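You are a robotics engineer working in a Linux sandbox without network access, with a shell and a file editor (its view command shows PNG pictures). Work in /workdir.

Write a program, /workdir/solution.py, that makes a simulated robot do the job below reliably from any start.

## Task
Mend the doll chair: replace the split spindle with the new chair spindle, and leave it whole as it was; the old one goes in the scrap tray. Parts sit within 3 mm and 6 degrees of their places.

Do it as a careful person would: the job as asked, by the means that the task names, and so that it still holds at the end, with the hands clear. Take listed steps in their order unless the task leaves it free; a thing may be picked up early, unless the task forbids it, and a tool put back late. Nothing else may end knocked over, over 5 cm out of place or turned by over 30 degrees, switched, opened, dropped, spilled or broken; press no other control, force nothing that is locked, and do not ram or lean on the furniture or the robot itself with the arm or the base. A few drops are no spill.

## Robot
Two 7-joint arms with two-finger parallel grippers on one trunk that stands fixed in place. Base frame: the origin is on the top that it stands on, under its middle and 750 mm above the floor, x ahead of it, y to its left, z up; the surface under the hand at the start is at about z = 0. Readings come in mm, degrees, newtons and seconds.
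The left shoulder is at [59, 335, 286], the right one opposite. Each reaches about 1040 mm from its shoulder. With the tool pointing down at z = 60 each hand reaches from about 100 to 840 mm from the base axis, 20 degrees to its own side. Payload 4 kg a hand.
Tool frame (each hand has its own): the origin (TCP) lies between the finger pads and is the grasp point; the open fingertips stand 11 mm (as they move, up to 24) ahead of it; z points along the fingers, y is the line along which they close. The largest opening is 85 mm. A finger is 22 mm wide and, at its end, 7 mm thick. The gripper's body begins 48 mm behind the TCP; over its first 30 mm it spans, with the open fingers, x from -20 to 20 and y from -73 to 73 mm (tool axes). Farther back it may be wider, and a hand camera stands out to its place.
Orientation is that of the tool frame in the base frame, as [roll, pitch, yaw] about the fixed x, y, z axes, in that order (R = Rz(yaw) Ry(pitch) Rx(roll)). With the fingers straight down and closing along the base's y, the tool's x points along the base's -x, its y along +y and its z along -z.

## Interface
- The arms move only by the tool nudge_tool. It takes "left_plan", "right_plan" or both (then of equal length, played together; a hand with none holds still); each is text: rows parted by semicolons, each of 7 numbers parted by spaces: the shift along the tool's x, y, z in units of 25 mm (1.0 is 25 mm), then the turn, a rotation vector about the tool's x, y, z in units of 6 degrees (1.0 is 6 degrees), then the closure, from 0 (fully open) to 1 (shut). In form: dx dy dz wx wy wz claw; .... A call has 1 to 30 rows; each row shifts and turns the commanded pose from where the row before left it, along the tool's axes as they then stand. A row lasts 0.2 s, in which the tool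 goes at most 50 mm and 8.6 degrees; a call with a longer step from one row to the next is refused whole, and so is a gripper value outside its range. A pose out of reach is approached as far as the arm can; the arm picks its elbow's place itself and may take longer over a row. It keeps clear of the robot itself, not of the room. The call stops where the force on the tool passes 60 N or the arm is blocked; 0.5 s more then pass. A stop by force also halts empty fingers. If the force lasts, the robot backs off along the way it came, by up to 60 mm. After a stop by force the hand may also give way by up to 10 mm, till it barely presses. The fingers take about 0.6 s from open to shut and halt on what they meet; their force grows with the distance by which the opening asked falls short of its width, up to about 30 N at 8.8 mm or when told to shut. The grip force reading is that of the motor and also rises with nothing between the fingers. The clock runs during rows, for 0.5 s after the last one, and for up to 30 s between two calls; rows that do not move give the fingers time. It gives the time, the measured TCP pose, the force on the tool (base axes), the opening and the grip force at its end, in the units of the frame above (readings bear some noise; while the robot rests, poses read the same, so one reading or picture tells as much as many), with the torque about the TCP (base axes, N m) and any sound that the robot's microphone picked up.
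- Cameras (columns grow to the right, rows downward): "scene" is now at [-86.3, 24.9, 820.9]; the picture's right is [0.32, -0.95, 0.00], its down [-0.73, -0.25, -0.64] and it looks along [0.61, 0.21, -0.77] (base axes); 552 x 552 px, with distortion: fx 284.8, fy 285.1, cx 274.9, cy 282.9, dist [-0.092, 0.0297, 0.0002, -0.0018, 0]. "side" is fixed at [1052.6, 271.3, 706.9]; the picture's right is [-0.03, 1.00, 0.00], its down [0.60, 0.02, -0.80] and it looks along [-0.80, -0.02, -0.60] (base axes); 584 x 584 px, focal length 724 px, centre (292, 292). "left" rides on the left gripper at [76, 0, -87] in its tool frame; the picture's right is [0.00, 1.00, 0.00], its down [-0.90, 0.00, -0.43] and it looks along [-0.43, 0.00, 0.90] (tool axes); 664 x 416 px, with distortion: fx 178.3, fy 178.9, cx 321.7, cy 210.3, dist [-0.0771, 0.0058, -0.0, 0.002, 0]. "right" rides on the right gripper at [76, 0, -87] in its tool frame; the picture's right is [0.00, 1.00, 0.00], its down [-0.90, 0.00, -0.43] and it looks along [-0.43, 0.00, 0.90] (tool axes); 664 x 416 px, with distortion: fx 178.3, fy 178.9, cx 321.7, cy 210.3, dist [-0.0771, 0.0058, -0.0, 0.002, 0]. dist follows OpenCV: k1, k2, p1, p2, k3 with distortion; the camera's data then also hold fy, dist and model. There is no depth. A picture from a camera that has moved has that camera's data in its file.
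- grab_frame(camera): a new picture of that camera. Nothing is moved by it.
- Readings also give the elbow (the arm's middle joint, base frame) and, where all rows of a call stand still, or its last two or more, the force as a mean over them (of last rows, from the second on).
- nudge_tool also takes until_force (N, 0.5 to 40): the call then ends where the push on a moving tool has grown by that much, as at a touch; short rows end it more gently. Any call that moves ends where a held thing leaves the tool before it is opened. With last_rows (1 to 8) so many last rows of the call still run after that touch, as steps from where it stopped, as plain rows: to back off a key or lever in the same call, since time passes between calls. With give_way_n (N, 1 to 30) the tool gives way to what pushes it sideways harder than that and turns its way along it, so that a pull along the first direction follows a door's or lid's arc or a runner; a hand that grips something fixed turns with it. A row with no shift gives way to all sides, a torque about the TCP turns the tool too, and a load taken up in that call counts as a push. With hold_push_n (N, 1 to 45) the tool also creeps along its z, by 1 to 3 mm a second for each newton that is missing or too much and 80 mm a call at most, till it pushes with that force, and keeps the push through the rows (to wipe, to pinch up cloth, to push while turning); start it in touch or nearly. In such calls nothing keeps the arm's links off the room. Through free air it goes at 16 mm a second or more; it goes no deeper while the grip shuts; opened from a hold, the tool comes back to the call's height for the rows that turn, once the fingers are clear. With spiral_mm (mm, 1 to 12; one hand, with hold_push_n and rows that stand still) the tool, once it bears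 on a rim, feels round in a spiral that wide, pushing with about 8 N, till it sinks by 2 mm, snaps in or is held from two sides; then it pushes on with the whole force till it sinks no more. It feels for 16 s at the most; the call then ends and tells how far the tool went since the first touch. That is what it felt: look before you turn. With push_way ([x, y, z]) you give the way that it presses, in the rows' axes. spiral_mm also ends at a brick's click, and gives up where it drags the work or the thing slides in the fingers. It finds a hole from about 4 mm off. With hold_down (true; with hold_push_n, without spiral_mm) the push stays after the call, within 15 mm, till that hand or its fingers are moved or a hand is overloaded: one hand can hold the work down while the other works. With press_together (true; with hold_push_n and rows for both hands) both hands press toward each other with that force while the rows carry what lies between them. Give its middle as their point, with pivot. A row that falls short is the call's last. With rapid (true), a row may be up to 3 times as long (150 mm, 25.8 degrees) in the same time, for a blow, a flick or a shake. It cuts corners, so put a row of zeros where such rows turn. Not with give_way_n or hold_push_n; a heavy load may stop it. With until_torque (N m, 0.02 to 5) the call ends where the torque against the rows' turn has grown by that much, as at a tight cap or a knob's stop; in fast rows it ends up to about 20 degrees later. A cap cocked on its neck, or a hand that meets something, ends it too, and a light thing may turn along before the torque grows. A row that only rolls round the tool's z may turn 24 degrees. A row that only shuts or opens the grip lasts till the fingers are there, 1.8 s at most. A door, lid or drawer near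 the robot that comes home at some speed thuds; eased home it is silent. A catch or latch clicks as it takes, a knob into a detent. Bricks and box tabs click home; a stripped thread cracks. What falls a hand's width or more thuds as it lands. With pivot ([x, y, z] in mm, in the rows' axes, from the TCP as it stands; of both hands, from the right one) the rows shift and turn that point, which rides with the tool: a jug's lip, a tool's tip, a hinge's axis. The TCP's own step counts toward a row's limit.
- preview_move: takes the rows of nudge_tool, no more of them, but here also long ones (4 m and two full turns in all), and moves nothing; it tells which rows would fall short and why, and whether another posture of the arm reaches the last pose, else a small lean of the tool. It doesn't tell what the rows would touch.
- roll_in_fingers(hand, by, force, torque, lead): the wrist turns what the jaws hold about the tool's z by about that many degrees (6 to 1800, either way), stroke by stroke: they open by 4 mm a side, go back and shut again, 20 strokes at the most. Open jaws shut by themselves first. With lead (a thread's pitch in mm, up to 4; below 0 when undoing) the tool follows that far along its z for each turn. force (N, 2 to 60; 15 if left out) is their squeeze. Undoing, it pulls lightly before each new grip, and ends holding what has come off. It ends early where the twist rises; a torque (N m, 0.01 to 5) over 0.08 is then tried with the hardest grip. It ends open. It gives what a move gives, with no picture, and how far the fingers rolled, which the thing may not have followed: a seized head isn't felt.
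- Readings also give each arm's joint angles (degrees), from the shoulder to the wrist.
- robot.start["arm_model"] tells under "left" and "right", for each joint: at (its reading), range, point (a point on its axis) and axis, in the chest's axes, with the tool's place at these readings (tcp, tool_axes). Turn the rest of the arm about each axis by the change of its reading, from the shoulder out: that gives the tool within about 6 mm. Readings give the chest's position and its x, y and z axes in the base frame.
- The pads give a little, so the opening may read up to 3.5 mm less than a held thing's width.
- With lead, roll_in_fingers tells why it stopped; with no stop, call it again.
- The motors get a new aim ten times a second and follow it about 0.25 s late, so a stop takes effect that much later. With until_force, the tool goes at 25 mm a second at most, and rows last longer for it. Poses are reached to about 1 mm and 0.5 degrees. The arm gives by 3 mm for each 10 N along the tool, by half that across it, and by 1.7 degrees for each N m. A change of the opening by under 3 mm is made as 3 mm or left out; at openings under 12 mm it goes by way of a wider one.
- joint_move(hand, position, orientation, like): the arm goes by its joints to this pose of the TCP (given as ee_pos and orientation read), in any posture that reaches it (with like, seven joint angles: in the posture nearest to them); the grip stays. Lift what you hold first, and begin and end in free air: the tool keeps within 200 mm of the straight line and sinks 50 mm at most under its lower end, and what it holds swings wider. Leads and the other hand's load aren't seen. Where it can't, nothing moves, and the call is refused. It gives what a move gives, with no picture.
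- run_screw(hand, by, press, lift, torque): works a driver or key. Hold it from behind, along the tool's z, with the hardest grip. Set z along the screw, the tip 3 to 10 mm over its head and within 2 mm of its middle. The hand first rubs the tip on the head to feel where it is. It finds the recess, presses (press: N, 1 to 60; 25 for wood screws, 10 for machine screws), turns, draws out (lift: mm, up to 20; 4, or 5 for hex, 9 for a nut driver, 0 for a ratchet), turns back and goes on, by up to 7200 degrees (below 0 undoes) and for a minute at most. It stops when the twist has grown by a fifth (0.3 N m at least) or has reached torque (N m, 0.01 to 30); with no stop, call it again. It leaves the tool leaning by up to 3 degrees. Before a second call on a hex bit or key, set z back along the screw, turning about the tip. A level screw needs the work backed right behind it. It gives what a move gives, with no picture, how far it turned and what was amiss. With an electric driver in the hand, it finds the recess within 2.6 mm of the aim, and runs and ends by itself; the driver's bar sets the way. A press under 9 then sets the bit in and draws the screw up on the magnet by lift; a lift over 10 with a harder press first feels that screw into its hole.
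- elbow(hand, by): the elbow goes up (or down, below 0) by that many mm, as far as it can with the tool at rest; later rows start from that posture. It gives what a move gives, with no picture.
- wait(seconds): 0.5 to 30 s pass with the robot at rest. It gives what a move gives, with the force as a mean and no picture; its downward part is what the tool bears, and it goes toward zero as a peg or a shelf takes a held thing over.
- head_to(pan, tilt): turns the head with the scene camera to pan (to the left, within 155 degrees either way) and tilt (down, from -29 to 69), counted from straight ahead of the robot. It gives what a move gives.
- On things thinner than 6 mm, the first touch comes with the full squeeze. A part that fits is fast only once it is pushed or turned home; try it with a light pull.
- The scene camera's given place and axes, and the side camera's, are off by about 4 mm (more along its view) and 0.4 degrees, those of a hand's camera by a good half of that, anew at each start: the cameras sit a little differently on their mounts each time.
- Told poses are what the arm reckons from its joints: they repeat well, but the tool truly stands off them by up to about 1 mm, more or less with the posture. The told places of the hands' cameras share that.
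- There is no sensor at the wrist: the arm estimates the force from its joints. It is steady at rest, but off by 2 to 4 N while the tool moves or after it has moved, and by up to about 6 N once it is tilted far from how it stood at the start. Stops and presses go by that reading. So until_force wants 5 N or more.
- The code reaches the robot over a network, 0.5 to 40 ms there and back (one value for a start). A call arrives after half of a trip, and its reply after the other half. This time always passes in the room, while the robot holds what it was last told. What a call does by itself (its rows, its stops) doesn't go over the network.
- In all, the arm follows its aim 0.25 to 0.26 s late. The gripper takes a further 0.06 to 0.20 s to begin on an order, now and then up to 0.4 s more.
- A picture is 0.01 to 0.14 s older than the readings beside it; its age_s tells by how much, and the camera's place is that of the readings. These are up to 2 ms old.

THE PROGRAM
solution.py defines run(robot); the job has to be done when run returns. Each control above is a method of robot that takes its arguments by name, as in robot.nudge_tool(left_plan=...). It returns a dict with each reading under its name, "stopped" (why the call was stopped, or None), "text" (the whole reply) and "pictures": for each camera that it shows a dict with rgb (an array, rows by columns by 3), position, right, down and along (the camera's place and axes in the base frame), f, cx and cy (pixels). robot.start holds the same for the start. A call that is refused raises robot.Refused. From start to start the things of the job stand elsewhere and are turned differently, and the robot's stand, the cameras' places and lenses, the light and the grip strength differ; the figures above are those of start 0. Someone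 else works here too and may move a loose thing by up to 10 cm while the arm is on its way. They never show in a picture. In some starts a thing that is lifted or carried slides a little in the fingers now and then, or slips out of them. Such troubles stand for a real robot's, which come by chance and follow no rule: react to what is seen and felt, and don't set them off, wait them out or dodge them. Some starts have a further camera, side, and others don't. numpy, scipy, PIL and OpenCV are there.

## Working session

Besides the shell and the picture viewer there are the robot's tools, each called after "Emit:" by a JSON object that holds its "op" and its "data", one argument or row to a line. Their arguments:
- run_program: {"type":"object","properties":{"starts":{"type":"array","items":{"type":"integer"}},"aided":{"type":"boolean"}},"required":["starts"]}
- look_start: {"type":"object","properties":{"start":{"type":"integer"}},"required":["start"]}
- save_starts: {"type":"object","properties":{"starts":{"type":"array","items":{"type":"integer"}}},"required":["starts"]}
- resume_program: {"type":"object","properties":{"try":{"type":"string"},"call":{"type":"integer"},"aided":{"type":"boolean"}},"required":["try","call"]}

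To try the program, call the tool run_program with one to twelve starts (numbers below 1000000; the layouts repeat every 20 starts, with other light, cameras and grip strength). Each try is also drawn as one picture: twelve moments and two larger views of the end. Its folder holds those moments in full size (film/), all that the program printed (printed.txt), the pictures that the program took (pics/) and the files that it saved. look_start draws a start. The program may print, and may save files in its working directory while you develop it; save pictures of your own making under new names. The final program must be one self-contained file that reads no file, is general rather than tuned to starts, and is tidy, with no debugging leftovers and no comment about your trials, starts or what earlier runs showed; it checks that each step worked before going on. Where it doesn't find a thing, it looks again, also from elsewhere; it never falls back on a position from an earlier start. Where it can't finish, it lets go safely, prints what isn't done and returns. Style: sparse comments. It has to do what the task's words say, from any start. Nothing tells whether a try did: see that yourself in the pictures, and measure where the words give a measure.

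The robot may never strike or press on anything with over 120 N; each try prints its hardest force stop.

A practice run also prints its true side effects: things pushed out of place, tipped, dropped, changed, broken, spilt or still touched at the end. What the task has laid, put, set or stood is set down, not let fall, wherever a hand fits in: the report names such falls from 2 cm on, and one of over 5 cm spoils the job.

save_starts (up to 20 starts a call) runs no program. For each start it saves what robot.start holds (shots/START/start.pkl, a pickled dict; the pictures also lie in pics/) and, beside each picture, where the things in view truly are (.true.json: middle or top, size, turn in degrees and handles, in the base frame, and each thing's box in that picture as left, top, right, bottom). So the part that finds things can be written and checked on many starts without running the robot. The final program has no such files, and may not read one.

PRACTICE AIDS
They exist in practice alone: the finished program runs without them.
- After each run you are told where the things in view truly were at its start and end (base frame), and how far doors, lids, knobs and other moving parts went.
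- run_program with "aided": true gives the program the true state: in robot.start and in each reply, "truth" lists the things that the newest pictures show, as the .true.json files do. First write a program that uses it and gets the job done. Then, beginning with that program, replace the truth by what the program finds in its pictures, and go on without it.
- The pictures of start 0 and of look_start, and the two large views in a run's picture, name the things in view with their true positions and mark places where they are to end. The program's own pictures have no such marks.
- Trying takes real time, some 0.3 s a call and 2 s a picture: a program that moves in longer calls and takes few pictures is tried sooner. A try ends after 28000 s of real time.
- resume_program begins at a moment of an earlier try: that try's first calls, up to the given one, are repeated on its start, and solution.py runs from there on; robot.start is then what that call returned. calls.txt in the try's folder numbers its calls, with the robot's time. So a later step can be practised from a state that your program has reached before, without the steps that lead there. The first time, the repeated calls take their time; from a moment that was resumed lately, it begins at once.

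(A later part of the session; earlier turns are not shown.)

```bash
cd /workdir/dev && ls -la && cat 10_geometry.py 20_vision.py
```

```text
total 128
drwxr-xr-x 2 agent agent  4096 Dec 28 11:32 .
drwxr-xr-x 7 agent agent  4096 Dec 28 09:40 ..
-rw-r--r-- 1 agent agent  5273 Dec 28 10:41 10_geometry.py
-rw-r--r-- 1 agent agent  4453 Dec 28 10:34 20_vision.py
-rw-r--r-- 1 agent agent  8605 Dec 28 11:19 30_motion.py
-rw-r--r-- 1 agent agent  2264 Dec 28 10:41 40_plan.py
-rw-r--r-- 1 agent agent   951 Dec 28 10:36 data.py
-rw-r--r-- 1 agent agent   602 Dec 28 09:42 mont.py
-rw-r--r-- 1 agent agent  1199 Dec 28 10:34 overlay.py
-rw-r--r-- 1 agent agent  1138 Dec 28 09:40 p1.py
-rw-r--r-- 1 agent agent  1677 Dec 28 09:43 p2.py
-rw-r--r-- 1 agent agent  1551 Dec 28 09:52 p3.py
-rw-r--r-- 1 agent agent  1562 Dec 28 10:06 p4.py
-rw-r--r-- 1 agent agent  1666 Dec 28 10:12 p5.py
-rw-r--r-- 1 agent agent  1356 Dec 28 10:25 p6.py
-rw-r--r-- 1 agent agent 10514 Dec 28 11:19 p7.py
-rw-r--r-- 1 agent agent  2796 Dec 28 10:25 probe_lib.py
-rw-r--r-- 1 agent agent    56 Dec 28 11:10 q.py
-rw-r--r-- 1 agent agent   915 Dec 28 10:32 rect.py
-rw-r--r-- 1 agent agent   976 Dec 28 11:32 slips.py
-rw-r--r-- 1 agent agent  1078 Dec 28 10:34 t1.py
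-rw-r--r-- 1 agent agent  1187 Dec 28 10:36 t2.py
-rw-r--r-- 1 agent agent   570 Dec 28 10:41 t3.py
-rw-r--r-- 1 agent agent   293 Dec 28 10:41 t4.py
-rw-r--r-- 1 agent agent  1730 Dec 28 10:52 t5.py
"""Mend the doll chair: swap its split spindle for the new one and put it together again.

The left hand does the work and measures with its camera; the right hand holds the chair
down while the snap-fit finials are pulled off. Lengths are in mm, angles in degrees.
"""
import functools
import itertools
import re

import cv2
import numpy as np
from scipy.optimize import least_squares
from scipy.spatial.distance import cdist
from scipy.spatial.transform import Rotation

UP = np.array([0.0, 0.0, 1.0])


def spin(axis, degrees):
    return Rotation.from_euler(axis, degrees, degrees=True).as_matrix()


def wrap(angle, period=360.0):
    return (angle + period / 2) % period - period / 2


def bearing(vector):
    return float(np.degrees(np.arctan2(vector[1], vector[0])))


def flat(angle):
    return np.array([np.cos(np.radians(angle)), np.sin(np.radians(angle)), 0.0])


def norm(vectors):
    return np.linalg.norm(vectors, axis=-1)


class Pose:
    """A rigid frame. pose @ other chains frames, pose(points) maps points out of it."""

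    def __init__(self, p=(0, 0, 0), R=None):
        self.p = np.array(p, float)
        self.R = np.eye(3) if R is None else np.array(R, float)

    def __matmul__(self, other):
        return Pose(self(other.p), self.R @ other.R)

    def __call__(self, points):
        return np.asarray(points, float) @ self.R.T + self.p

    def inv(self):
        return Pose(-self.p @ self.R, self.R.T)

    def moved(self, shift):
        return Pose(self.p + shift, self.R)

    def stepped(self, six):
        """Shifted and turned in its own axes."""
        return self @ Pose(six[:3], Rotation.from_rotvec(six[3:], degrees=True).as_matrix())

    def gap(self, other):
        """Distance and angle to another frame."""
        turn = Rotation.from_matrix(self.R.T @ other.R).magnitude()
        return float(norm(self.p - other.p)), float(np.degrees(turn))

    @property
    def yaw(self):
        return bearing(self.R[:, 0])

    @property
    def lean(self):
        return float(np.degrees(np.arccos(min(1.0, abs(self.R[2, 2])))))


def upright(x, y, z=0.0, yaw=0.0):
    return Pose([x, y, z], spin("z", yaw))


class Shape:
    """A solid of stacked rings: round ones (z, radius) or square ones (z, half x, half y)."""

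    def __init__(self, colour, rings):
        self.colour = colour
        self.rings = rings = np.array(rings, float)
        self.round = rings.shape[1] == 2
        if self.round:
            outline = np.array([flat(a)[:2] for a in range(0, 360, 15)])
        else:
            outline = np.array([[1, 1], [-1, 1], [-1, -1], [1, -1]])
        self.half = np.r_[np.broadcast_to(rings[:, 1:].max(0), 2), np.abs(rings[:, 0]).max()]
        grid = np.array([np.c_[outline * ring[1:], np.full(len(outline), ring[0])] for ring in rings])
        ahead = np.roll(grid, -1, 1)
        sides = np.cross(ahead[:-1] - grid[:-1], grid[1:] - grid[:-1])
        cap = np.broadcast_to(UP, (1, len(outline), 3))
        faces = np.concatenate([-cap, sides, cap])

        def joined(around, along):
            return np.concatenate([around.reshape(-1, 3), along.reshape(-1, 3)])

        self.starts, self.ends = joined(grid, grid[:-1]), joined(ahead, grid[1:])
        self.faces = joined(faces[:-1], sides), joined(faces[1:], np.roll(sides, 1, 1))

    def inside(self, points, grow=0.0):
        z, (x, y) = points[..., 2], np.abs(np.moveaxis(points[..., :2], -1, 0))
        heights = self.rings[:, 0]
        wide = np.interp(z, heights, self.rings[:, 1]) + grow
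        if self.round:
            within = np.hypot(x, y) < wide
        else:
            within = (x < wide) & (y < np.interp(z, heights, self.rings[:, 2]) + grow)
        return within & (z > heights[0] - grow) & (z < heights[-1] + grow)

    def outline(self, eye, spacing):
        """Points on the silhouette seen from eye, their tangents and outward directions."""
        ray = eye - self.starts
        first, second = (np.sum(normal * ray, 1) > 0 for normal in self.faces)
        edges = np.flatnonzero(first != second)
        spans = (self.ends - self.starts)[edges]
        seen = np.cumsum(norm(np.cross(spans, ray[edges])) / norm(ray[edges]) ** 2)
        marks = np.arange(spacing / 2, seen[-1], spacing)
        where = np.interp(marks, np.r_[0, seen], np.arange(len(seen) + 1))
        index = where.astype(int)
        outward = sum(f[edges] / norm(f[edges])[:, None] for f in self.faces)
        points = self.starts[edges][index] + (where - index)[:, None] * spans[index]
        return points, (spans / norm(spans)[:, None])[index], outward[index]


def mirrored(rings):
    return [(-z, *size) for z, *size in reversed(rings)] + list(rings)


SPINDLE_RINGS = mirrored([(8, 7), (39, 4.7), (45, 6), (51, 6), (51.1, 3.6), (56, 3.6), (63, 1.7)])
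SPINDLE = Shape("maple", SPINDLE_RINGS)
SPLIT = Shape("split", SPINDLE_RINGS)
FINIAL = Shape("walnut", [(-11.5, 10.4), (5, 10.4), (11.5, 5)])
RAIL = Shape("cherry", mirrored([(13, 78, 10)]))
SEAT = Shape("maple", mirrored([(5.5, 78, 70), (7.5, 76, 68)]))
POST = Shape("maple", [(-70, 8), (-38, 9.5), (32, 8), (32.1, 4.5), (66, 4.5), (70, 2.5)])
TRAY = Shape("red", mirrored([(13.5, 42.5, 82.5), (15, 41, 81)]))
HOLDER = Shape("oak", mirrored([(8.5, 26, 26), (10, 24.5, 24.5)]))


CAMERA_SPOT = np.array([76.0, 0.0, -87.0])


def fingertip(opening):
    """How far the fingertips stand ahead of the TCP."""
    return float(np.interp(opening, [0, 21, 43, 65, 85], [24.4, 24.0, 22.0, 17.5, 11.0]))


def in_gripper(points, opening):
    """Which points, in tool axes, lie in the fingers, their links or the gripper's body."""
    x, y, z = np.abs(points[..., 0]), np.abs(points[..., 1]), points[..., 2]
    tip, gap = fingertip(opening), opening / 2
    pads = (z < tip + 2) & (x < 13) & (y > gap - 0.5) & (y < gap + 10 + 0.4 * (tip - z))
    links = (z < tip - 30) & (x < 21) & (y < 78) & (y > np.interp(z, [-48, tip - 30], [5, gap]))
    body = ((z < -46) & (x < 22) & (y < 75)) | ((z < -70) & (np.hypot(x, y) < 42))
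    return (z > -150) & (pads | links | body)


class View:
    """One picture with its camera, and what of the robot stands in its way."""

    def __init__(self, picture, grip=None, balls=()):
        self.rgb = picture["rgb"].astype(np.float32)
        axes = np.column_stack([picture["right"], picture["down"], picture["along"]])
        self.told = self.camera = Pose(picture["position"], Rotation.from_matrix(axes).as_matrix())
        self.focal = np.array([picture["f"], picture.get("fy", picture["f"])])
        self.centre = np.array([picture["cx"], picture["cy"]]) - 0.5
        self.dist = picture.get("dist", np.zeros(5))
        self.grip, self.balls = grip, np.reshape(balls, (-1, 4))
        self.tone = np.log(self.rgb + 12)

    def project(self, points, camera=None):
        local = (camera or self.camera).inv()(points)
        x, y = np.moveaxis(local[..., :2] / np.maximum(local[..., 2:], 1.0), -1, 0)
        k1, k2, p1, p2, k3 = self.dist
        r = np.minimum(x * x + y * y, 8.0)
        scale = 1 + r * (k1 + r * (k2 + r * k3))
        bent = [x * scale + 2 * p1 * x * y + p2 * (r + 2 * x * x),
                y * scale + 2 * p2 * x * y + p1 * (r + 2 * y * y)]
        return np.stack(bent, -1) * self.focal + self.centre

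    @staticmethod
    def sample(image, pixels):
        grid = pixels.astype(np.float32).reshape(-1, pixels.shape[-2], 2)
        found = cv2.remap(image, grid, None, cv2.INTER_LINEAR, borderMode=cv2.BORDER_REPLICATE)
        return found.reshape(pixels.shape[:-1] + image.shape[2:])

    def sees(self, points, bodies=()):
        """Which points are in the picture, with neither the robot nor one of bodies before them."""
        pixels = self.project(points)
        seen = np.all((pixels > 3) & (pixels < np.array(self.rgb.shape[1::-1]) - 4), -1)
        rays = points - self.camera.p
        depth = norm(rays)
        rays = rays / depth[:, None]
        seen &= rays @ self.camera.R[:, 2] > 0.4
        for *centre, radius in self.balls:
            reach = centre - self.camera.p
            nearest = np.clip(rays @ reach, 0, depth)
            seen &= norm(nearest[:, None] * rays - reach) > radius
        if self.grip:
            tool, opening = self.grip
            some = np.flatnonzero(seen & (pixels[:, 1] > self.centre[1]))
            steps = np.minimum(np.arange(30.0, 175.0, 5.0), depth[some, None])
            path = tool.inv()(self.camera.p + steps[..., None] * rays[some, None])
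            seen[some] = ~in_gripper(path, opening).any(1)
        for shape, pose in bodies:
            reach = pose.p - self.camera.p
            some = np.flatnonzero(seen & (norm(np.cross(rays, reach)) < norm(shape.half) + 1))
            steps = (rays[some] @ reach)[:, None] + np.linspace(-1, 1, 64) * norm(shape.half)
            steps = np.minimum(steps, depth[some, None] - 1)
            path = pose.inv()(self.camera.p + steps[..., None] * rays[some, None])
            seen[some] = ~shape.inside(path, -0.25).any(1)
        return seen

    def outline(self, bodies, index):
        """A body's visible silhouette: its points in its own frame, their pixels and normals."""
        shape, pose = bodies[index]
        local, tangents, outward = shape.outline(pose.inv()(self.camera.p), 1.5 / self.focal[0])
        points = pose(local)
        pixels = self.project(points)
        along = self.project(pose(local + 0.1 * tangents)) - pixels
        normals = along[:, ::-1] * [1, -1] / (norm(along)[:, None] + 1e-9)
        away = self.project(pose(local + 0.1 * outward)) - pixels
        normals *= np.sign(np.sum(normals * away, 1))[:, None]
        seen = self.sees(points, bodies)
        return local[seen], pixels[seen], normals[seen]
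```

```bash
cd /workdir/dev && cat 30_motion.py 40_plan.py
```

```text
SHOULDERS = {"left": np.array([59.0, 335.0, 286.0]), "right": np.array([59.0, -335.0, 286.0])}
UPPER_ARM, FOREARM, HAND, WIDEST, MOST_ROLL = 420.0, 314.0, 310.0, 85.3, 155.0


class Trouble(Exception):
    """A step went wrong; the job goes on from what is seen next."""


def aimed(heading, tilt=0.0, roll=0.0):
    """Tool axes whose fingers lean by tilt toward heading; roll 0 has the camera on that side."""
    return spin("z", heading) @ spin("y", 180 - tilt) @ spin("z", 180 + roll)


def chain(start, end, radius):
    count = int(norm(np.subtract(end, start)) / radius) + 2
    return np.c_[np.linspace(start, end, count), np.full(count, radius)]


def placed(pose, balls):
    return np.c_[pose(balls[:, :3]), balls[:, 3]]


def clearance(balls, others):
    return float(np.min(cdist(balls[:, :3], others[:, :3]) - balls[:, 3:] - others[:, 3]))


@functools.cache
def hand_balls(opening):
    """Spheres, in tool axes, round the hand from its wrist to just short of the fingertips."""
    balls = [chain([0, 0, -95], [0, 0, -135], 41), chain([0, 0, -170], [0, 0, -HAND], 50),
             chain([0, -25, -68], [0, 25, -68], 22), chain([45, 0, -112], [82, 0, -98], 23),
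             chain([50, -25, -160], [50, 25, -160], 30), chain([-41, 0, -92], [-41, 0, -112], 16)]
    for side in (-1, 1):
        root = [0, side * (opening / 2 + 12), fingertip(opening) - 45]
        balls += [chain([0, side * (opening / 2 + 3), fingertip(opening) - 25], root, 12),
                  chain(root, [0, side * (54 + opening / 12), -62], 14)]
    return np.vstack(balls)


class Arm:
    def __init__(self, robot, side, readings):
        self.robot, self.side, self.readings = robot, side, readings
        self.shoulder = SHOULDERS[side]
        self.aim, self.claw, self.heard = self.pose, 0.0, ""

    @property
    def pose(self):
        turn = Rotation.from_euler("xyz", self.readings[self.side + "_orientation"], degrees=True)
        return Pose(self.readings[self.side + "_ee_pos"], turn.as_matrix())

    @property
    def opening(self):
        return self.readings[self.side + "_grip_width"]

    @property
    def force(self):
        return np.array(self.readings[self.side + "_force"])

    def heading(self, point):
        return bearing(point - self.shoulder)

    def joints(self, pose):
        """Elbow and wrist for a tool pose, taking the elbow at its highest."""
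        wrist = pose(-HAND * UP)
        span = norm(wrist - self.shoulder)
        way = (wrist - self.shoulder) / span
        along = min((UPPER_ARM ** 2 - FOREARM ** 2 + span ** 2) / (2 * span), UPPER_ARM)
        rise = (UP - way[2] * way) / np.sqrt(1 - way[2] ** 2)
        return self.shoulder + along * way + np.sqrt(UPPER_ARM ** 2 - along ** 2) * rise, wrist

    def roll(self, pose):
        """About the last joint's angle, which cannot pass 180."""
        x, y, _ = flat(self.heading(pose(-HAND * UP)) + 90) @ pose.R
        return bearing([-y, -x])

    def slack(self, pose):
        """How far a pose is inside the arm's range; a degree counts as a millimetre."""
        elbow, wrist = self.joints(pose)
        span = wrist - self.shoulder
        bend = np.degrees(np.arccos(np.clip(pose.R[:, 2] @ (wrist - elbow) / FOREARM, -1, 1)))
        return min(725 - norm(span), norm(span) - 255, norm(span[:2]) - 110, 115 - bend,
                   MOST_ROLL - abs(self.roll(pose)))

    def balls(self, pose=None, opening=None):
        """Spheres round the whole arm, as it stands or as it would for a tool pose."""
        elbow, wrist = self.joints(pose or self.pose)
        if pose is None:
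            pose, opening, elbow = self.pose, self.opening, self.readings[self.side + "_elbow"]
        return np.vstack([placed(pose, hand_balls(round(opening))), chain(wrist, elbow, 52),
                          chain(elbow, self.shoulder, 58),
                          chain(self.shoulder, self.shoulder * [1, 1, 0], 58)])

    def route(self, start, goal, stride=40.0, turn=8.4):
        """Poses along the straight line, rolling the way round that the last joint allows."""
        rolled = self.roll(start)
        if abs(rolled) > MOST_ROLL:
            rolled = self.readings[self.side + "_joint angles"][6] * np.sign(self.shoulder[1])
        axis = np.cross(start.R[:, 2], goal.R[:, 2])
        swing = axis / (norm(axis) + 1e-12) * np.arctan2(norm(axis), start.R[:, 2] @ goal.R[:, 2])
        twist = bearing(((Rotation.from_rotvec(swing).as_matrix() @ start.R).T @ goal.R)[:, 0])
        twist += 360 * round((self.roll(goal) - rolled - twist) / 360)
        turning = np.hypot(np.degrees(norm(swing)), twist)
        count = int(max(norm(goal.p - start.p) / stride, turning / turn)) + 1
        return [Pose(start.p + share * (goal.p - start.p),
                     Rotation.from_rotvec(share * swing).as_matrix() @ start.R @ spin("z", share * twist))
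                for share in np.linspace(0, 1, count + 1)]

    def plan(self, poses):
        rows = []
        for here, there in itertools.pairwise(poses):
            step = here.inv() @ there
            turn = Rotation.from_matrix(step.R).as_rotvec(degrees=True)
            rows.append(" ".join(f"{value:.4f}" for value in (*step.p / 25, *turn / 6, self.claw)))
        return {self.side + "_plan": ";".join(rows)}

    def play(self, poses, **options):
        """Run through the poses. Gives None if all went well, else why not."""
        self.heard = ""
        for first in range(0, len(poses) - 1, 30):
            reply = self.robot.nudge_tool(**self.plan(poses[first:first + 31]), **options)
            self.readings.update(reply)
            self.heard += "".join(re.findall(r"heard:.*", reply["text"]))
            if reply["stopped"] or "as far as the arm can" in reply["text"]:
                self.aim = self.pose
                return reply["stopped"] or "a pose was out of reach"
        self.aim = poses[-1]
        return None

    def move(self, goal, stride=40.0, **options):
        """Go through free air."""
        distance, angle = self.aim.gap(self.pose)
        if distance > 1.5 or angle > 0.6:
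            self.aim = self.pose
        failure = self.play(self.route(self.aim, goal, stride), **options)
        if failure:
            raise Trouble(f"the {self.side} arm stopped: {failure}")

    def travel(self, goal, obstacles, cargo=np.zeros((0, 4))):
        """Go up, across and down to goal by a low way that is clear and within reach."""
        body = np.vstack([hand_balls(round(self.opening)), cargo])
        start, ways = self.aim, []
        for lift in range(0, 330, 20):
            ends = [pose.moved((max(start.p[2], goal.p[2]) + lift - pose.p[2]) * UP) for pose in (start, goal)]
            turns = [pose.R for pose in self.route(*ends, turn=4)]
            half = turns[len(turns) // 2]
            for first, last in (start.R, goal.R), (start.R, half), (half, goal.R):
                stops = [start, Pose(ends[0].p, first), Pose(ends[1].p, last), goal]
                legs = [self.route(a, b, 20) for a, b in itertools.pairwise(stops)]
                swept = [placed(pose, body) for leg, checked in zip(legs, (first is half, True, last is half))
                         if checked for pose in leg]
                room = min(clearance(balls, obstacles) for balls in swept)
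                if norm(ends[0].p - ends[1].p) > 120:
                    room = min(room, min(placed(pose, body)[:, 2].min() for pose in legs[1]) - 110)
                slack = min(self.slack(pose) for leg in legs for pose in leg) - min(self.slack(start), 0)
                ways.append((min(room, 20) + 3 * min(slack, 0) - (first is half or last is half), stops))
            if max(score for score, _ in ways) >= 19:
                break
        for stop in max(ways, key=lambda way: way[0])[1][1:]:
            if max(stop.gap(self.aim)) > 0.3:
                self.move(stop, 20.0 if stop.p[2] < self.aim.p[2] - 1 else 40.0)

    def settle(self, goal, within=0.5):
        """Go there and make up for the joints' friction."""
        self.move(goal)
        for _ in range(3):
            distance, angle = self.pose.gap(goal)
            if distance < within and angle < 0.3:
                break
            self.aim = self.pose
            self.move(goal)

    def feel(self, goal, force, stride=2.0):
        """Go toward goal till something is met. Tells whether it was."""
        return self.play(self.route(self.aim, goal, stride), until_force=force) is not None

    def grip(self, opening):
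        self.claw = float(np.clip(1 - opening / WIDEST, 0, 1))
        self.play([self.aim] * 2)


def chair_balls(top=254.0):
    """Spheres round the chair's back, in the chair's frame."""
    balls = [chain([u, 0, 110], [u, 0, 200], 9) for u in (-60, -30, 0, 30, 60)]
    balls += [chain([u, 0, 200], [u, 0, top - 10], 12) for u in (-60, 60)]
    return np.vstack(balls + [chain([-68, 0, 218], [68, 0, 218], 15)])


def plan_hold(left, right, chair, others):
    """Ways for the right hand to press the chair down, best first, with the left's finial grips."""
    back = np.vstack([placed(chair, chair_balls()), others])
    grips = [[Pose(chair([u, 0, 258]), chair.R @ aimed(turn)) for turn in range(0, 360, 45)]
             for u in (-60, 60)]
    grips = [[(pose, np.vstack([left.balls(pose, 40), left.balls(pose.moved(40 * UP), 40)]))
              for pose in poses if left.slack(pose) > 12] for poses in grips]
    corners = np.array([[x, y, fingertip(0)] for x in (-11, 11) for y in (-7, 7)])
    found = []
    for (v, z), swing, tilt, roll in itertools.product(
            [(-45, 103), (-58, 103), (-72, 103), (-85, 103), (0, 231)],
            range(-60, 61, 10), (35, 45, 55, 65), range(-120, 121, 30)):
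        spot = chair([0, v, z])
        axes = aimed(right.heading(spot) + swing, tilt, roll)
        reach = corners @ axes.T
        pose = Pose(spot - reach[reach[:, 2] < reach[:, 2].min() + 1].mean(0), axes)
        slack = right.slack(pose)
        if slack < 5:
            continue
        balls = right.balls(pose, 0)
        hand = balls[:len(hand_balls(0))]
        rise = hand[:, 2] - hand[:, 3] - 103
        room = min(clearance(balls, back) if z < 200 else clearance(balls[balls[:, 3] > 12], back),
                   rise[hand[:, 3] > 12].min())
        if room < 6:
            continue
        chosen = [max(((clearance(balls, near), grip) for grip, near in side), key=lambda pair: pair[0])
                  for side in grips]
        apart = min(gap for gap, _ in chosen)
        lever = min((v + 100) / 100, 0.5)
        score = min(room, 20) + min(apart, 40) + min(slack, 40) / 2 + 60 * lever - abs(tilt - 45) / 5 - abs(swing) / 10
        found.append((score, pose, [grip for _, grip in chosen], (v, z, swing, tilt, roll, round(room), round(apart), round(slack))))
    return sorted(found, key=lambda entry: -entry[0])
```

```bash
cd /workdir/dev && cat p7.py data.py overlay.py; ls /workdir /workdir/runs
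```

```text
import pickle, builtins
def print(*a):
    builtins.print(*a, file=open('log.txt', 'a'))
def run(robot):
    R = dict(robot.start)
    nudge = robot.nudge_tool
    class Logged:
        def nudge_tool(self, **k):
            r = nudge(**k)
            tail = [x for x in r['text'].split('\n') if not re.match(r'(t:|left_|right_|chest|head pan|left joints|right joints|stops so)', x)]
            if tail: print('      #', r['t'], ' | '.join(tail)[:260])
            return r
    real, robot = robot, Logged(); robot.start = real.start; robot.grab_frame = real.grab_frame
    L, Rt = Arm(robot, 'left', R), Arm(robot, 'right', R)
    known = {}; shots = []
    def note(truth, tag, show=()):
        groups = {}
        for t in truth or []:
            groups.setdefault(t['name'], []).append(t)
        known.update(groups)
        for n in show:
            for t in groups.get(n, []):
                if norm(np.array(t['centre']) - L.pose.p) < 90:
                    print('   ', tag, n, 'in tool', np.round(L.pose.inv()(t['centre']), 1), 'tilt', t.get('tilt'), 'yaw', t['yaw'], 'w', L.opening)
    note(robot.start['truth'], 'start')
    last = {}
    def look(tag, *show, cam='left'):
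        o = robot.grab_frame(camera=cam)
        shots.append(dict(tag=tag, cam=cam, pic=o['pictures'][cam], truth=o.get('truth'), readings={k: v for k, v in R.items() if k.startswith(('left', 'right'))}))
        pickle.dump(shots, open('shots.pkl', 'wb'))
        note(o.get('truth'), tag, show)
        now = dict(chair=chair().p, tray=tray().p)
        if holder(): now['holder'] = holder().p
        for k in now:
            if k in last and norm(now[k] - last[k]) > 3: print('!! MOVED', k, last[k].round(), now[k].round(), 'at', tag, 't', R['t'])
        last.update(now)
    def chair():
        c = known['doll chair'][0]
        C = upright(*c['centre'][:2], 0, c['yaw']) @ upright(0, 50)
        pts = [t['centre'] for n in ('chair spindle', 'split spindle') for t in known.get(n, []) if abs(t['centre'][2] - 154) < 1.1 and norm(C.inv()(t['centre'])[1:2]) < 2]
        est = [C.p] + [np.array(p) * [1, 1, 0] - C.R[:, 0] * 30 * round(C.inv()(p)[0] / 30) for p in pts if abs(wrap(C.inv()(p)[0], 30)) < 2]
        return Pose(np.mean(est, 0), C.R)
    def tray():
        t = known['chair scrap'][0]; return upright(*t['top'][:2], 0, t['yaw'])
    def holder():
        if 'spindle holder' in known:
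            t = known['spindle holder'][0]; return upright(*t['centre'][:2], 0, t['yaw'])
    def near(name, p):
        return min(known[name], key=lambda t: norm(np.array(t['centre']) - p))
    def best(poses, opening=40, others=None):
        def score(p):
            s = min(L.slack(p), 50)
            return s if others is None else min(s, 2 * clearance(L.balls(p, opening), others)) + s / 10
        return max(poses, key=score)
    def say(tag):
        print(tag, 't', R['t'], R['left_ee_pos'], 'F', R['left_force'], 'w', L.opening, L.heard)
    def stuff():
        C = chair()
        return np.vstack([others, placed(C, chair_balls()), placed(C, np.vstack([chain([-50, v, z], [50, v, z], 30) for v in (-10, -50, -92) for z in (40, 100)]))])
    def go(pose, cargo=np.zeros((0, 4))): L.travel(pose, stuff(), cargo)
    def over(pose, z=330): go(Pose([*pose.p[:2], z], pose.R), cargo)
    cargo = np.zeros((0, 4))
    def peg(u): return chair()([u, 0, 0])
    Rt.claw = 1.0
    Rt.move(Pose([400, -190, 430], aimed(20)))
    for h in (0, 45):
        L.move(Pose(L.shoulder * [1, 1, 0] + 330 * flat(h) + 470 * UP, aimed(h, 10))); look('survey')
    C = chair(); h0 = L.heading(C.p)
    L.claw = 1 - 40 / WIDEST
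    for d in (110, 0, -110):
        L.move(Pose(C([0, -20, 320]) - 45 * flat(h0 + d), aimed(h0 + d))); look('calib')
    C = chair()
    new = [t for t in known['chair spindle'] if t['centre'][2] < 90][0]
    others = chain(np.array(new['centre']) - 60 * UP, np.array(new['centre']) + 55 * UP, 15)
    _, hold, grips, info = plan_hold(L, Rt, C, others)[0]
    print('hold', info)
    L.move(Pose(C([0, 0, 340]) - 70 * flat(h0) + 50 * flat(h0 + 90), aimed(h0)))
    pre = hold.moved(40 * UP - 110 * hold.R[:, 2])
    Rt.move(Pose([*(pre.p[:2] - 40 * hold.R[:2, 2]), 340], pre.R)); Rt.move(pre); look('pre')
    Rt.move(hold.moved(25 * UP)); Rt.settle(hold.moved(6 * UP), 1.0)
    Rt.move(hold.moved(-1 * UP), 2); free = Rt.force; way = -UP - 0.55 * flat(Rt.heading(hold.p)); touch = Rt.aim
    for i in range(6):
        Rt.play(Rt.route(Rt.aim, Rt.aim.moved(3 * way), 1.5)); print('press', np.round(Rt.pose.p - hold.p, 1), np.round(Rt.force - free, 1))
        if (Rt.force - free)[2] > 22: break
    for k, u in enumerate((-60, 60)):
        g = Pose(peg(u) + 258 * UP, grips[k].R)
        over(g, 300); look('finial%d' % k)
        g = Pose(peg(u) + 258 * UP, grips[k].R)
        L.settle(g); L.grip(0)
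        for i in range(8):
            L.play(L.route(L.aim, L.aim.moved(2 * UP), 1.0))
            if L.heard: break
        say('pop %d' % i)
        if k == 0:
            L.move(g.moved(1.5 * UP)); L.grip(40)
    L.move(L.aim.moved(35 * UP)); look('popped', 'walnut finial')
    print('still', np.round(Rt.pose.p - hold.p, 1), np.round(Rt.force - free, 1)); Rt.play(Rt.route(Rt.aim, touch, 3)); Rt.move(hold.moved(25 * UP)); Rt.move(pre); Rt.move(Pose([*(pre.p[:2] - 40 * hold.R[:2, 2]), 340], pre.R)); Rt.move(Pose([400, -190, 430], aimed(20)))
    C = chair()
    spots = {}
    for k, u in ((1, 60), (0, -60)):
        if k == 0:
            g = Pose(peg(u) + 258 * UP, grips[k].R)
            over(g, 300); look('loose'); say('loose'); print('   ', near('walnut finial', g.p))
            L.settle(g.moved(1 * UP)); L.grip(0); L.move(L.aim.moved(35 * UP))
        look('heldfinial', 'walnut finial'); C = chair()
        spot = spots[k] = Pose(C([u * 0.75, -71, 103 + 27]), C.R @ aimed(-90))
        go(spot.moved(12 * UP), chain([0, 0, 15], [0, 0, 16], 14)); look('parkfinial', 'walnut finial')
        L.feel(spot.moved(-3 * UP), 5, 1.0); say('set'); L.grip(40); L.move(L.aim.moved(40 * UP)); look('parked', 'walnut finial')
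    C = chair()
    g = rail_grip = best([Pose(C([0, 0, 236]), C.R @ aimed(a)) for a in (0, 180)])
    over(g, 295); look('rail'); C = chair(); L.settle(Pose(C([0, 0, 236]), g.R)); L.grip(0)
    L.feel(g.moved(55 * UP), 10, 4); say('rail up'); look('heldrail', 'crest rail')
    rail_spot = Pose(C([0, -102, 103 + 31]), g.R)
    go(rail_spot.moved(30 * UP), chain([-70, 0, 18], [70, 0, 18], 16)); look('parkrail', 'crest rail')
    L.move(rail_spot.moved(8 * UP)); L.feel(rail_spot.moved(-3 * UP), 5, 1.0); say('set'); L.grip(36); L.move(L.aim.moved(50 * UP)); look('parked', 'crest rail')
    C = chair()
    bead = np.array(known['split spindle'][0]['centre']) + 48 * UP
    back = np.vstack([others, placed(C, chain([-70, -102, 116], [70, -102, 116], 16))])
    g = max([Pose(bead - 14 * A[:, 2], A) for a in (90, -90) for t in (55, 47, 40, 33) for r in (0,) for A in [C.R @ aimed(a, t, r)]], key=lambda p: 3 * min(L.slack(p), L.slack(p.moved(50 * UP - 45 * p.R[:, 2])), 8) + p.lean)
    alpha = g.lean
    print('split grip', round(wrap(bearing(g.R[:, 2]) - C.yaw)), round(alpha), round(L.slack(g)))
    pre = g.moved(-45 * g.R[:, 2])
    L.claw = 1 - 20 / WIDEST
    go(pre); L.settle(pre); look('split')
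    print('in', L.feel(g, 8, 4)); L.grip(0); say('grip')
    held = L.aim.inv() @ Pose(bead - 48 * UP)
    print('up', L.feel(g.moved(25 * UP), 10, 4)); look('heldsplit', 'split spindle')
    cargo = placed(held, chain([0, 0, -58], [0, 0, 58], 8)); L.move(g.moved(40 * UP)); L.move(L.aim.moved(-50 * g.R[:, 2] * [1, 1, 0]))
    T = tray(); lay = []
    way = np.sign(held.R[0, 2])
    for a in (90, -90):
        for dv in (0, 12, -12):
            A = T.R @ aimed(a + dv, 90 - alpha - 6, 180)
            lay.append(Pose(T([0, 0, 19]) - A @ held.p, A))
    g = best(lay, 20, np.vstack([others, placed(C, chair_balls()), placed(C, chain([0, -60, 50], [0, -60, 60], 95))]))
    print('lay', np.round((g @ held).R[:, 2], 2), round(L.slack(g)), g.p)
    go(g.moved(130 * UP), cargo); look('tray', 'split spindle')
    g = g.moved(tray().p - T.p); L.move(g.moved(50 * UP)); look('tray', 'split spindle')
    print('down', L.feel(g, 7, 3)); say('lay'); L.grip(28); L.move(L.aim.moved(80 * UP)); look('laid', 'split spindle')
    H = np.array(new['centre'], float)
    C = chair()
    g = best([Pose(H + 56 * UP, aimed(a)) for a in range(0, 360, 30)], 30, np.vstack([placed(C, chair_balls()), placed(C, chain([0, -60, 50], [0, -60, 60], 95))]))
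    go(g.moved(60 * UP)); look('new')
    H = np.array(near('chair spindle', H)['centre'], float); g = Pose(H + 56 * UP, g.R)
    L.move(g.moved(60 * UP)); L.settle(g.moved(35 * UP)); look('new'); L.settle(g); L.grip(0); say('new')
    L.feel(g.moved(25 * UP), 10, 4); L.move(g.moved(100 * UP)); cargo = chain([0, 0, 0], [0, 0, 112], 8); look('heldnew', 'chair spindle')
    C = chair()
    g = Pose(C([0, 0, 210]), rail_grip.R)
    go(g.moved(30 * UP), cargo); cargo = np.zeros((0, 4)); look('insert', 'chair spindle'); L.settle(g.moved(16 * UP)); look('insert', 'chair spindle')
    print('blocked', L.feel(g.moved(-1.5 * UP), 7, 1.0)); say('in'); L.grip(30); L.move(L.aim.moved(60 * UP)); look('inserted', 'chair spindle')
    L.claw = 1 - 36 / WIDEST
    go(rail_spot.moved(50 * UP)); look('fetchrail')
    t = known['crest rail'][0]
    g = Pose(np.array(t['centre']) + 18 * UP, spin('z', wrap(t['yaw'] - rail_spot.yaw, 180)) @ rail_spot.R)
    L.settle(g); L.grip(0); L.move(g.moved(160 * UP)); look('heldrail', 'crest rail')
    C = chair(); g = Pose(C([0, 0, 236]), rail_grip.R)
    over(g, 290); L.settle(g.moved(42 * UP)); look('railover', 'crest rail')
    print('blocked', L.feel(g.moved(-2 * UP), 8, 1.5)); say('rail on'); L.grip(40); L.move(L.aim.moved(60 * UP)); look('railon', 'crest rail')
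    for k, u in ((0, -60), (1, 60)):
        go(spots[k].moved(35 * UP)); look('fetchfinial')
        g = Pose(np.array(near('walnut finial', spots[k].p)['centre']) + 15.5 * UP, spots[k].R)
        L.settle(g); L.grip(0)
        g = Pose(peg(u) + 258 * UP, grips[k].R)
        over(g, 292); look('finialover', 'walnut finial')
        off = L.pose.inv()(near('walnut finial', L.pose.p)['centre']); g = Pose(peg(u) + 258 * UP - 0.7 * off[0] * g.R[:, 0], g.R); L.settle(g.moved(16 * UP))
        L.feel(g.moved(-8 * UP), 20, 1.0); say('snap'); L.move(g); L.grip(40); L.move(g.moved(40 * UP)); look('snapped', 'walnut finial')
    go(Pose(C([0, 0, 320]) - 70 * flat(h0), aimed(h0))); look('end')
import pickle,glob,json,numpy as np
from scipy.spatial.transform import Rotation
def pose_of(r,h): return Pose(r[h+'_ee_pos'],Rotation.from_euler('xyz',r[h+'_orientation'],degrees=True).as_matrix())
def layout(T):
    g=lambda n:[t for t in T if t['name']==n and 'centre' in t]
    c=g('doll chair')[0]; C=upright(*c['centre'][:2],0,c['yaw'])@upright(0,50)
    t=[t for t in T if t['name']=='chair scrap'][0]; h=[t for t in g('chair spindle') if t['centre'][2]<90][0]
    return C,upright(*t['top'][:2],15,t['yaw']),upright(*h['centre'][:2],10,h['yaw'])
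def bodies_of(C,t,h):
    B=[(SEAT,C@upright(0,-50,95.5))]+[(POST,C@upright(u,0,173)) for u in(-60,60)]+[(SPLIT if u==0 else SPINDLE,C@upright(u,0,154)) for u in(-30,0,30)]
    B+=[(RAIL,C@upright(0,0,218))]+[(FINIAL,C@upright(u,0,242.5)) for u in(-60,60)]
    return B+[(TRAY,t),(HOLDER,h),(SPINDLE,h@upright(0,0,61))]
def start(i): return pickle.load(open(f'/workdir/shots/{i}/start.pkl','rb'))
import pickle,numpy as np,cv2,json,glob
from PIL import Image
def truth_of(i):
    T={}
    for f in glob.glob(f'/workdir/shots/{i}/pics/*.true.json'):
        for t in json.load(open(f))['things']: T[(t['name'],tuple(t.get('centre',t.get('top'))))]=t
    return list(T.values())
def draw(view,bodies,k=4,box=None,mount=None):
    im=cv2.resize(view.rgb.astype(np.uint8),None,fx=k,fy=k,interpolation=cv2.INTER_CUBIC); allp=[]
    for b in range(len(bodies)):
        P,px,n=view.outline(bodies,b)
        allp.append(px)
        for q in px: cv2.circle(im,tuple(np.round((q+.5)*k-.5).astype(int)),1,(0,255,255),-1)
    if box is None:
        a=np.vstack(allp); box=[*(a.min(0)-12),*(a.max(0)+12)]
    x0,y0,x1,y1=[max(0,int(v*k)) for v in box]
    return im[y0:y1,x0:x1]
def sheet(ims,name,cols=3,maxw=1900):
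    w=max(i.shape[1] for i in ims);h=max(i.shape[0] for i in ims)
    M=np.zeros((h*((len(ims)+cols-1)//cols),w*cols,3),np.uint8)
    for k,i in enumerate(ims): M[k//cols*h:k//cols*h+i.shape[0],k%cols*w:k%cols*w+i.shape[1]]=i
    if M.shape[1]>maxw: M=cv2.resize(M,None,fx=maxw/M.shape[1],fy=maxw/M.shape[1],interpolation=cv2.INTER_AREA)
    Image.fromarray(M).save('/workdir/pics/'+name)
/workdir:
dev
pics
runs
shots
solution.py
start0
tools_dump.py

/workdir/runs:
002_start0
003_start0
004_start0
005_start0
006_start0
007_start0
008_start0
009_start0
010_start0
011_start0
012_start0
013_start0
014_start0
015_start0
016_start1
016_start10
016_start12
016_start2
016_start4
016_start7
017_start10
018_start22
018_start23
018_start24
018_start25
018_start26
018_start27
018_start28
018_start29
018_start31
018_start32
018_start33
018_start34
```

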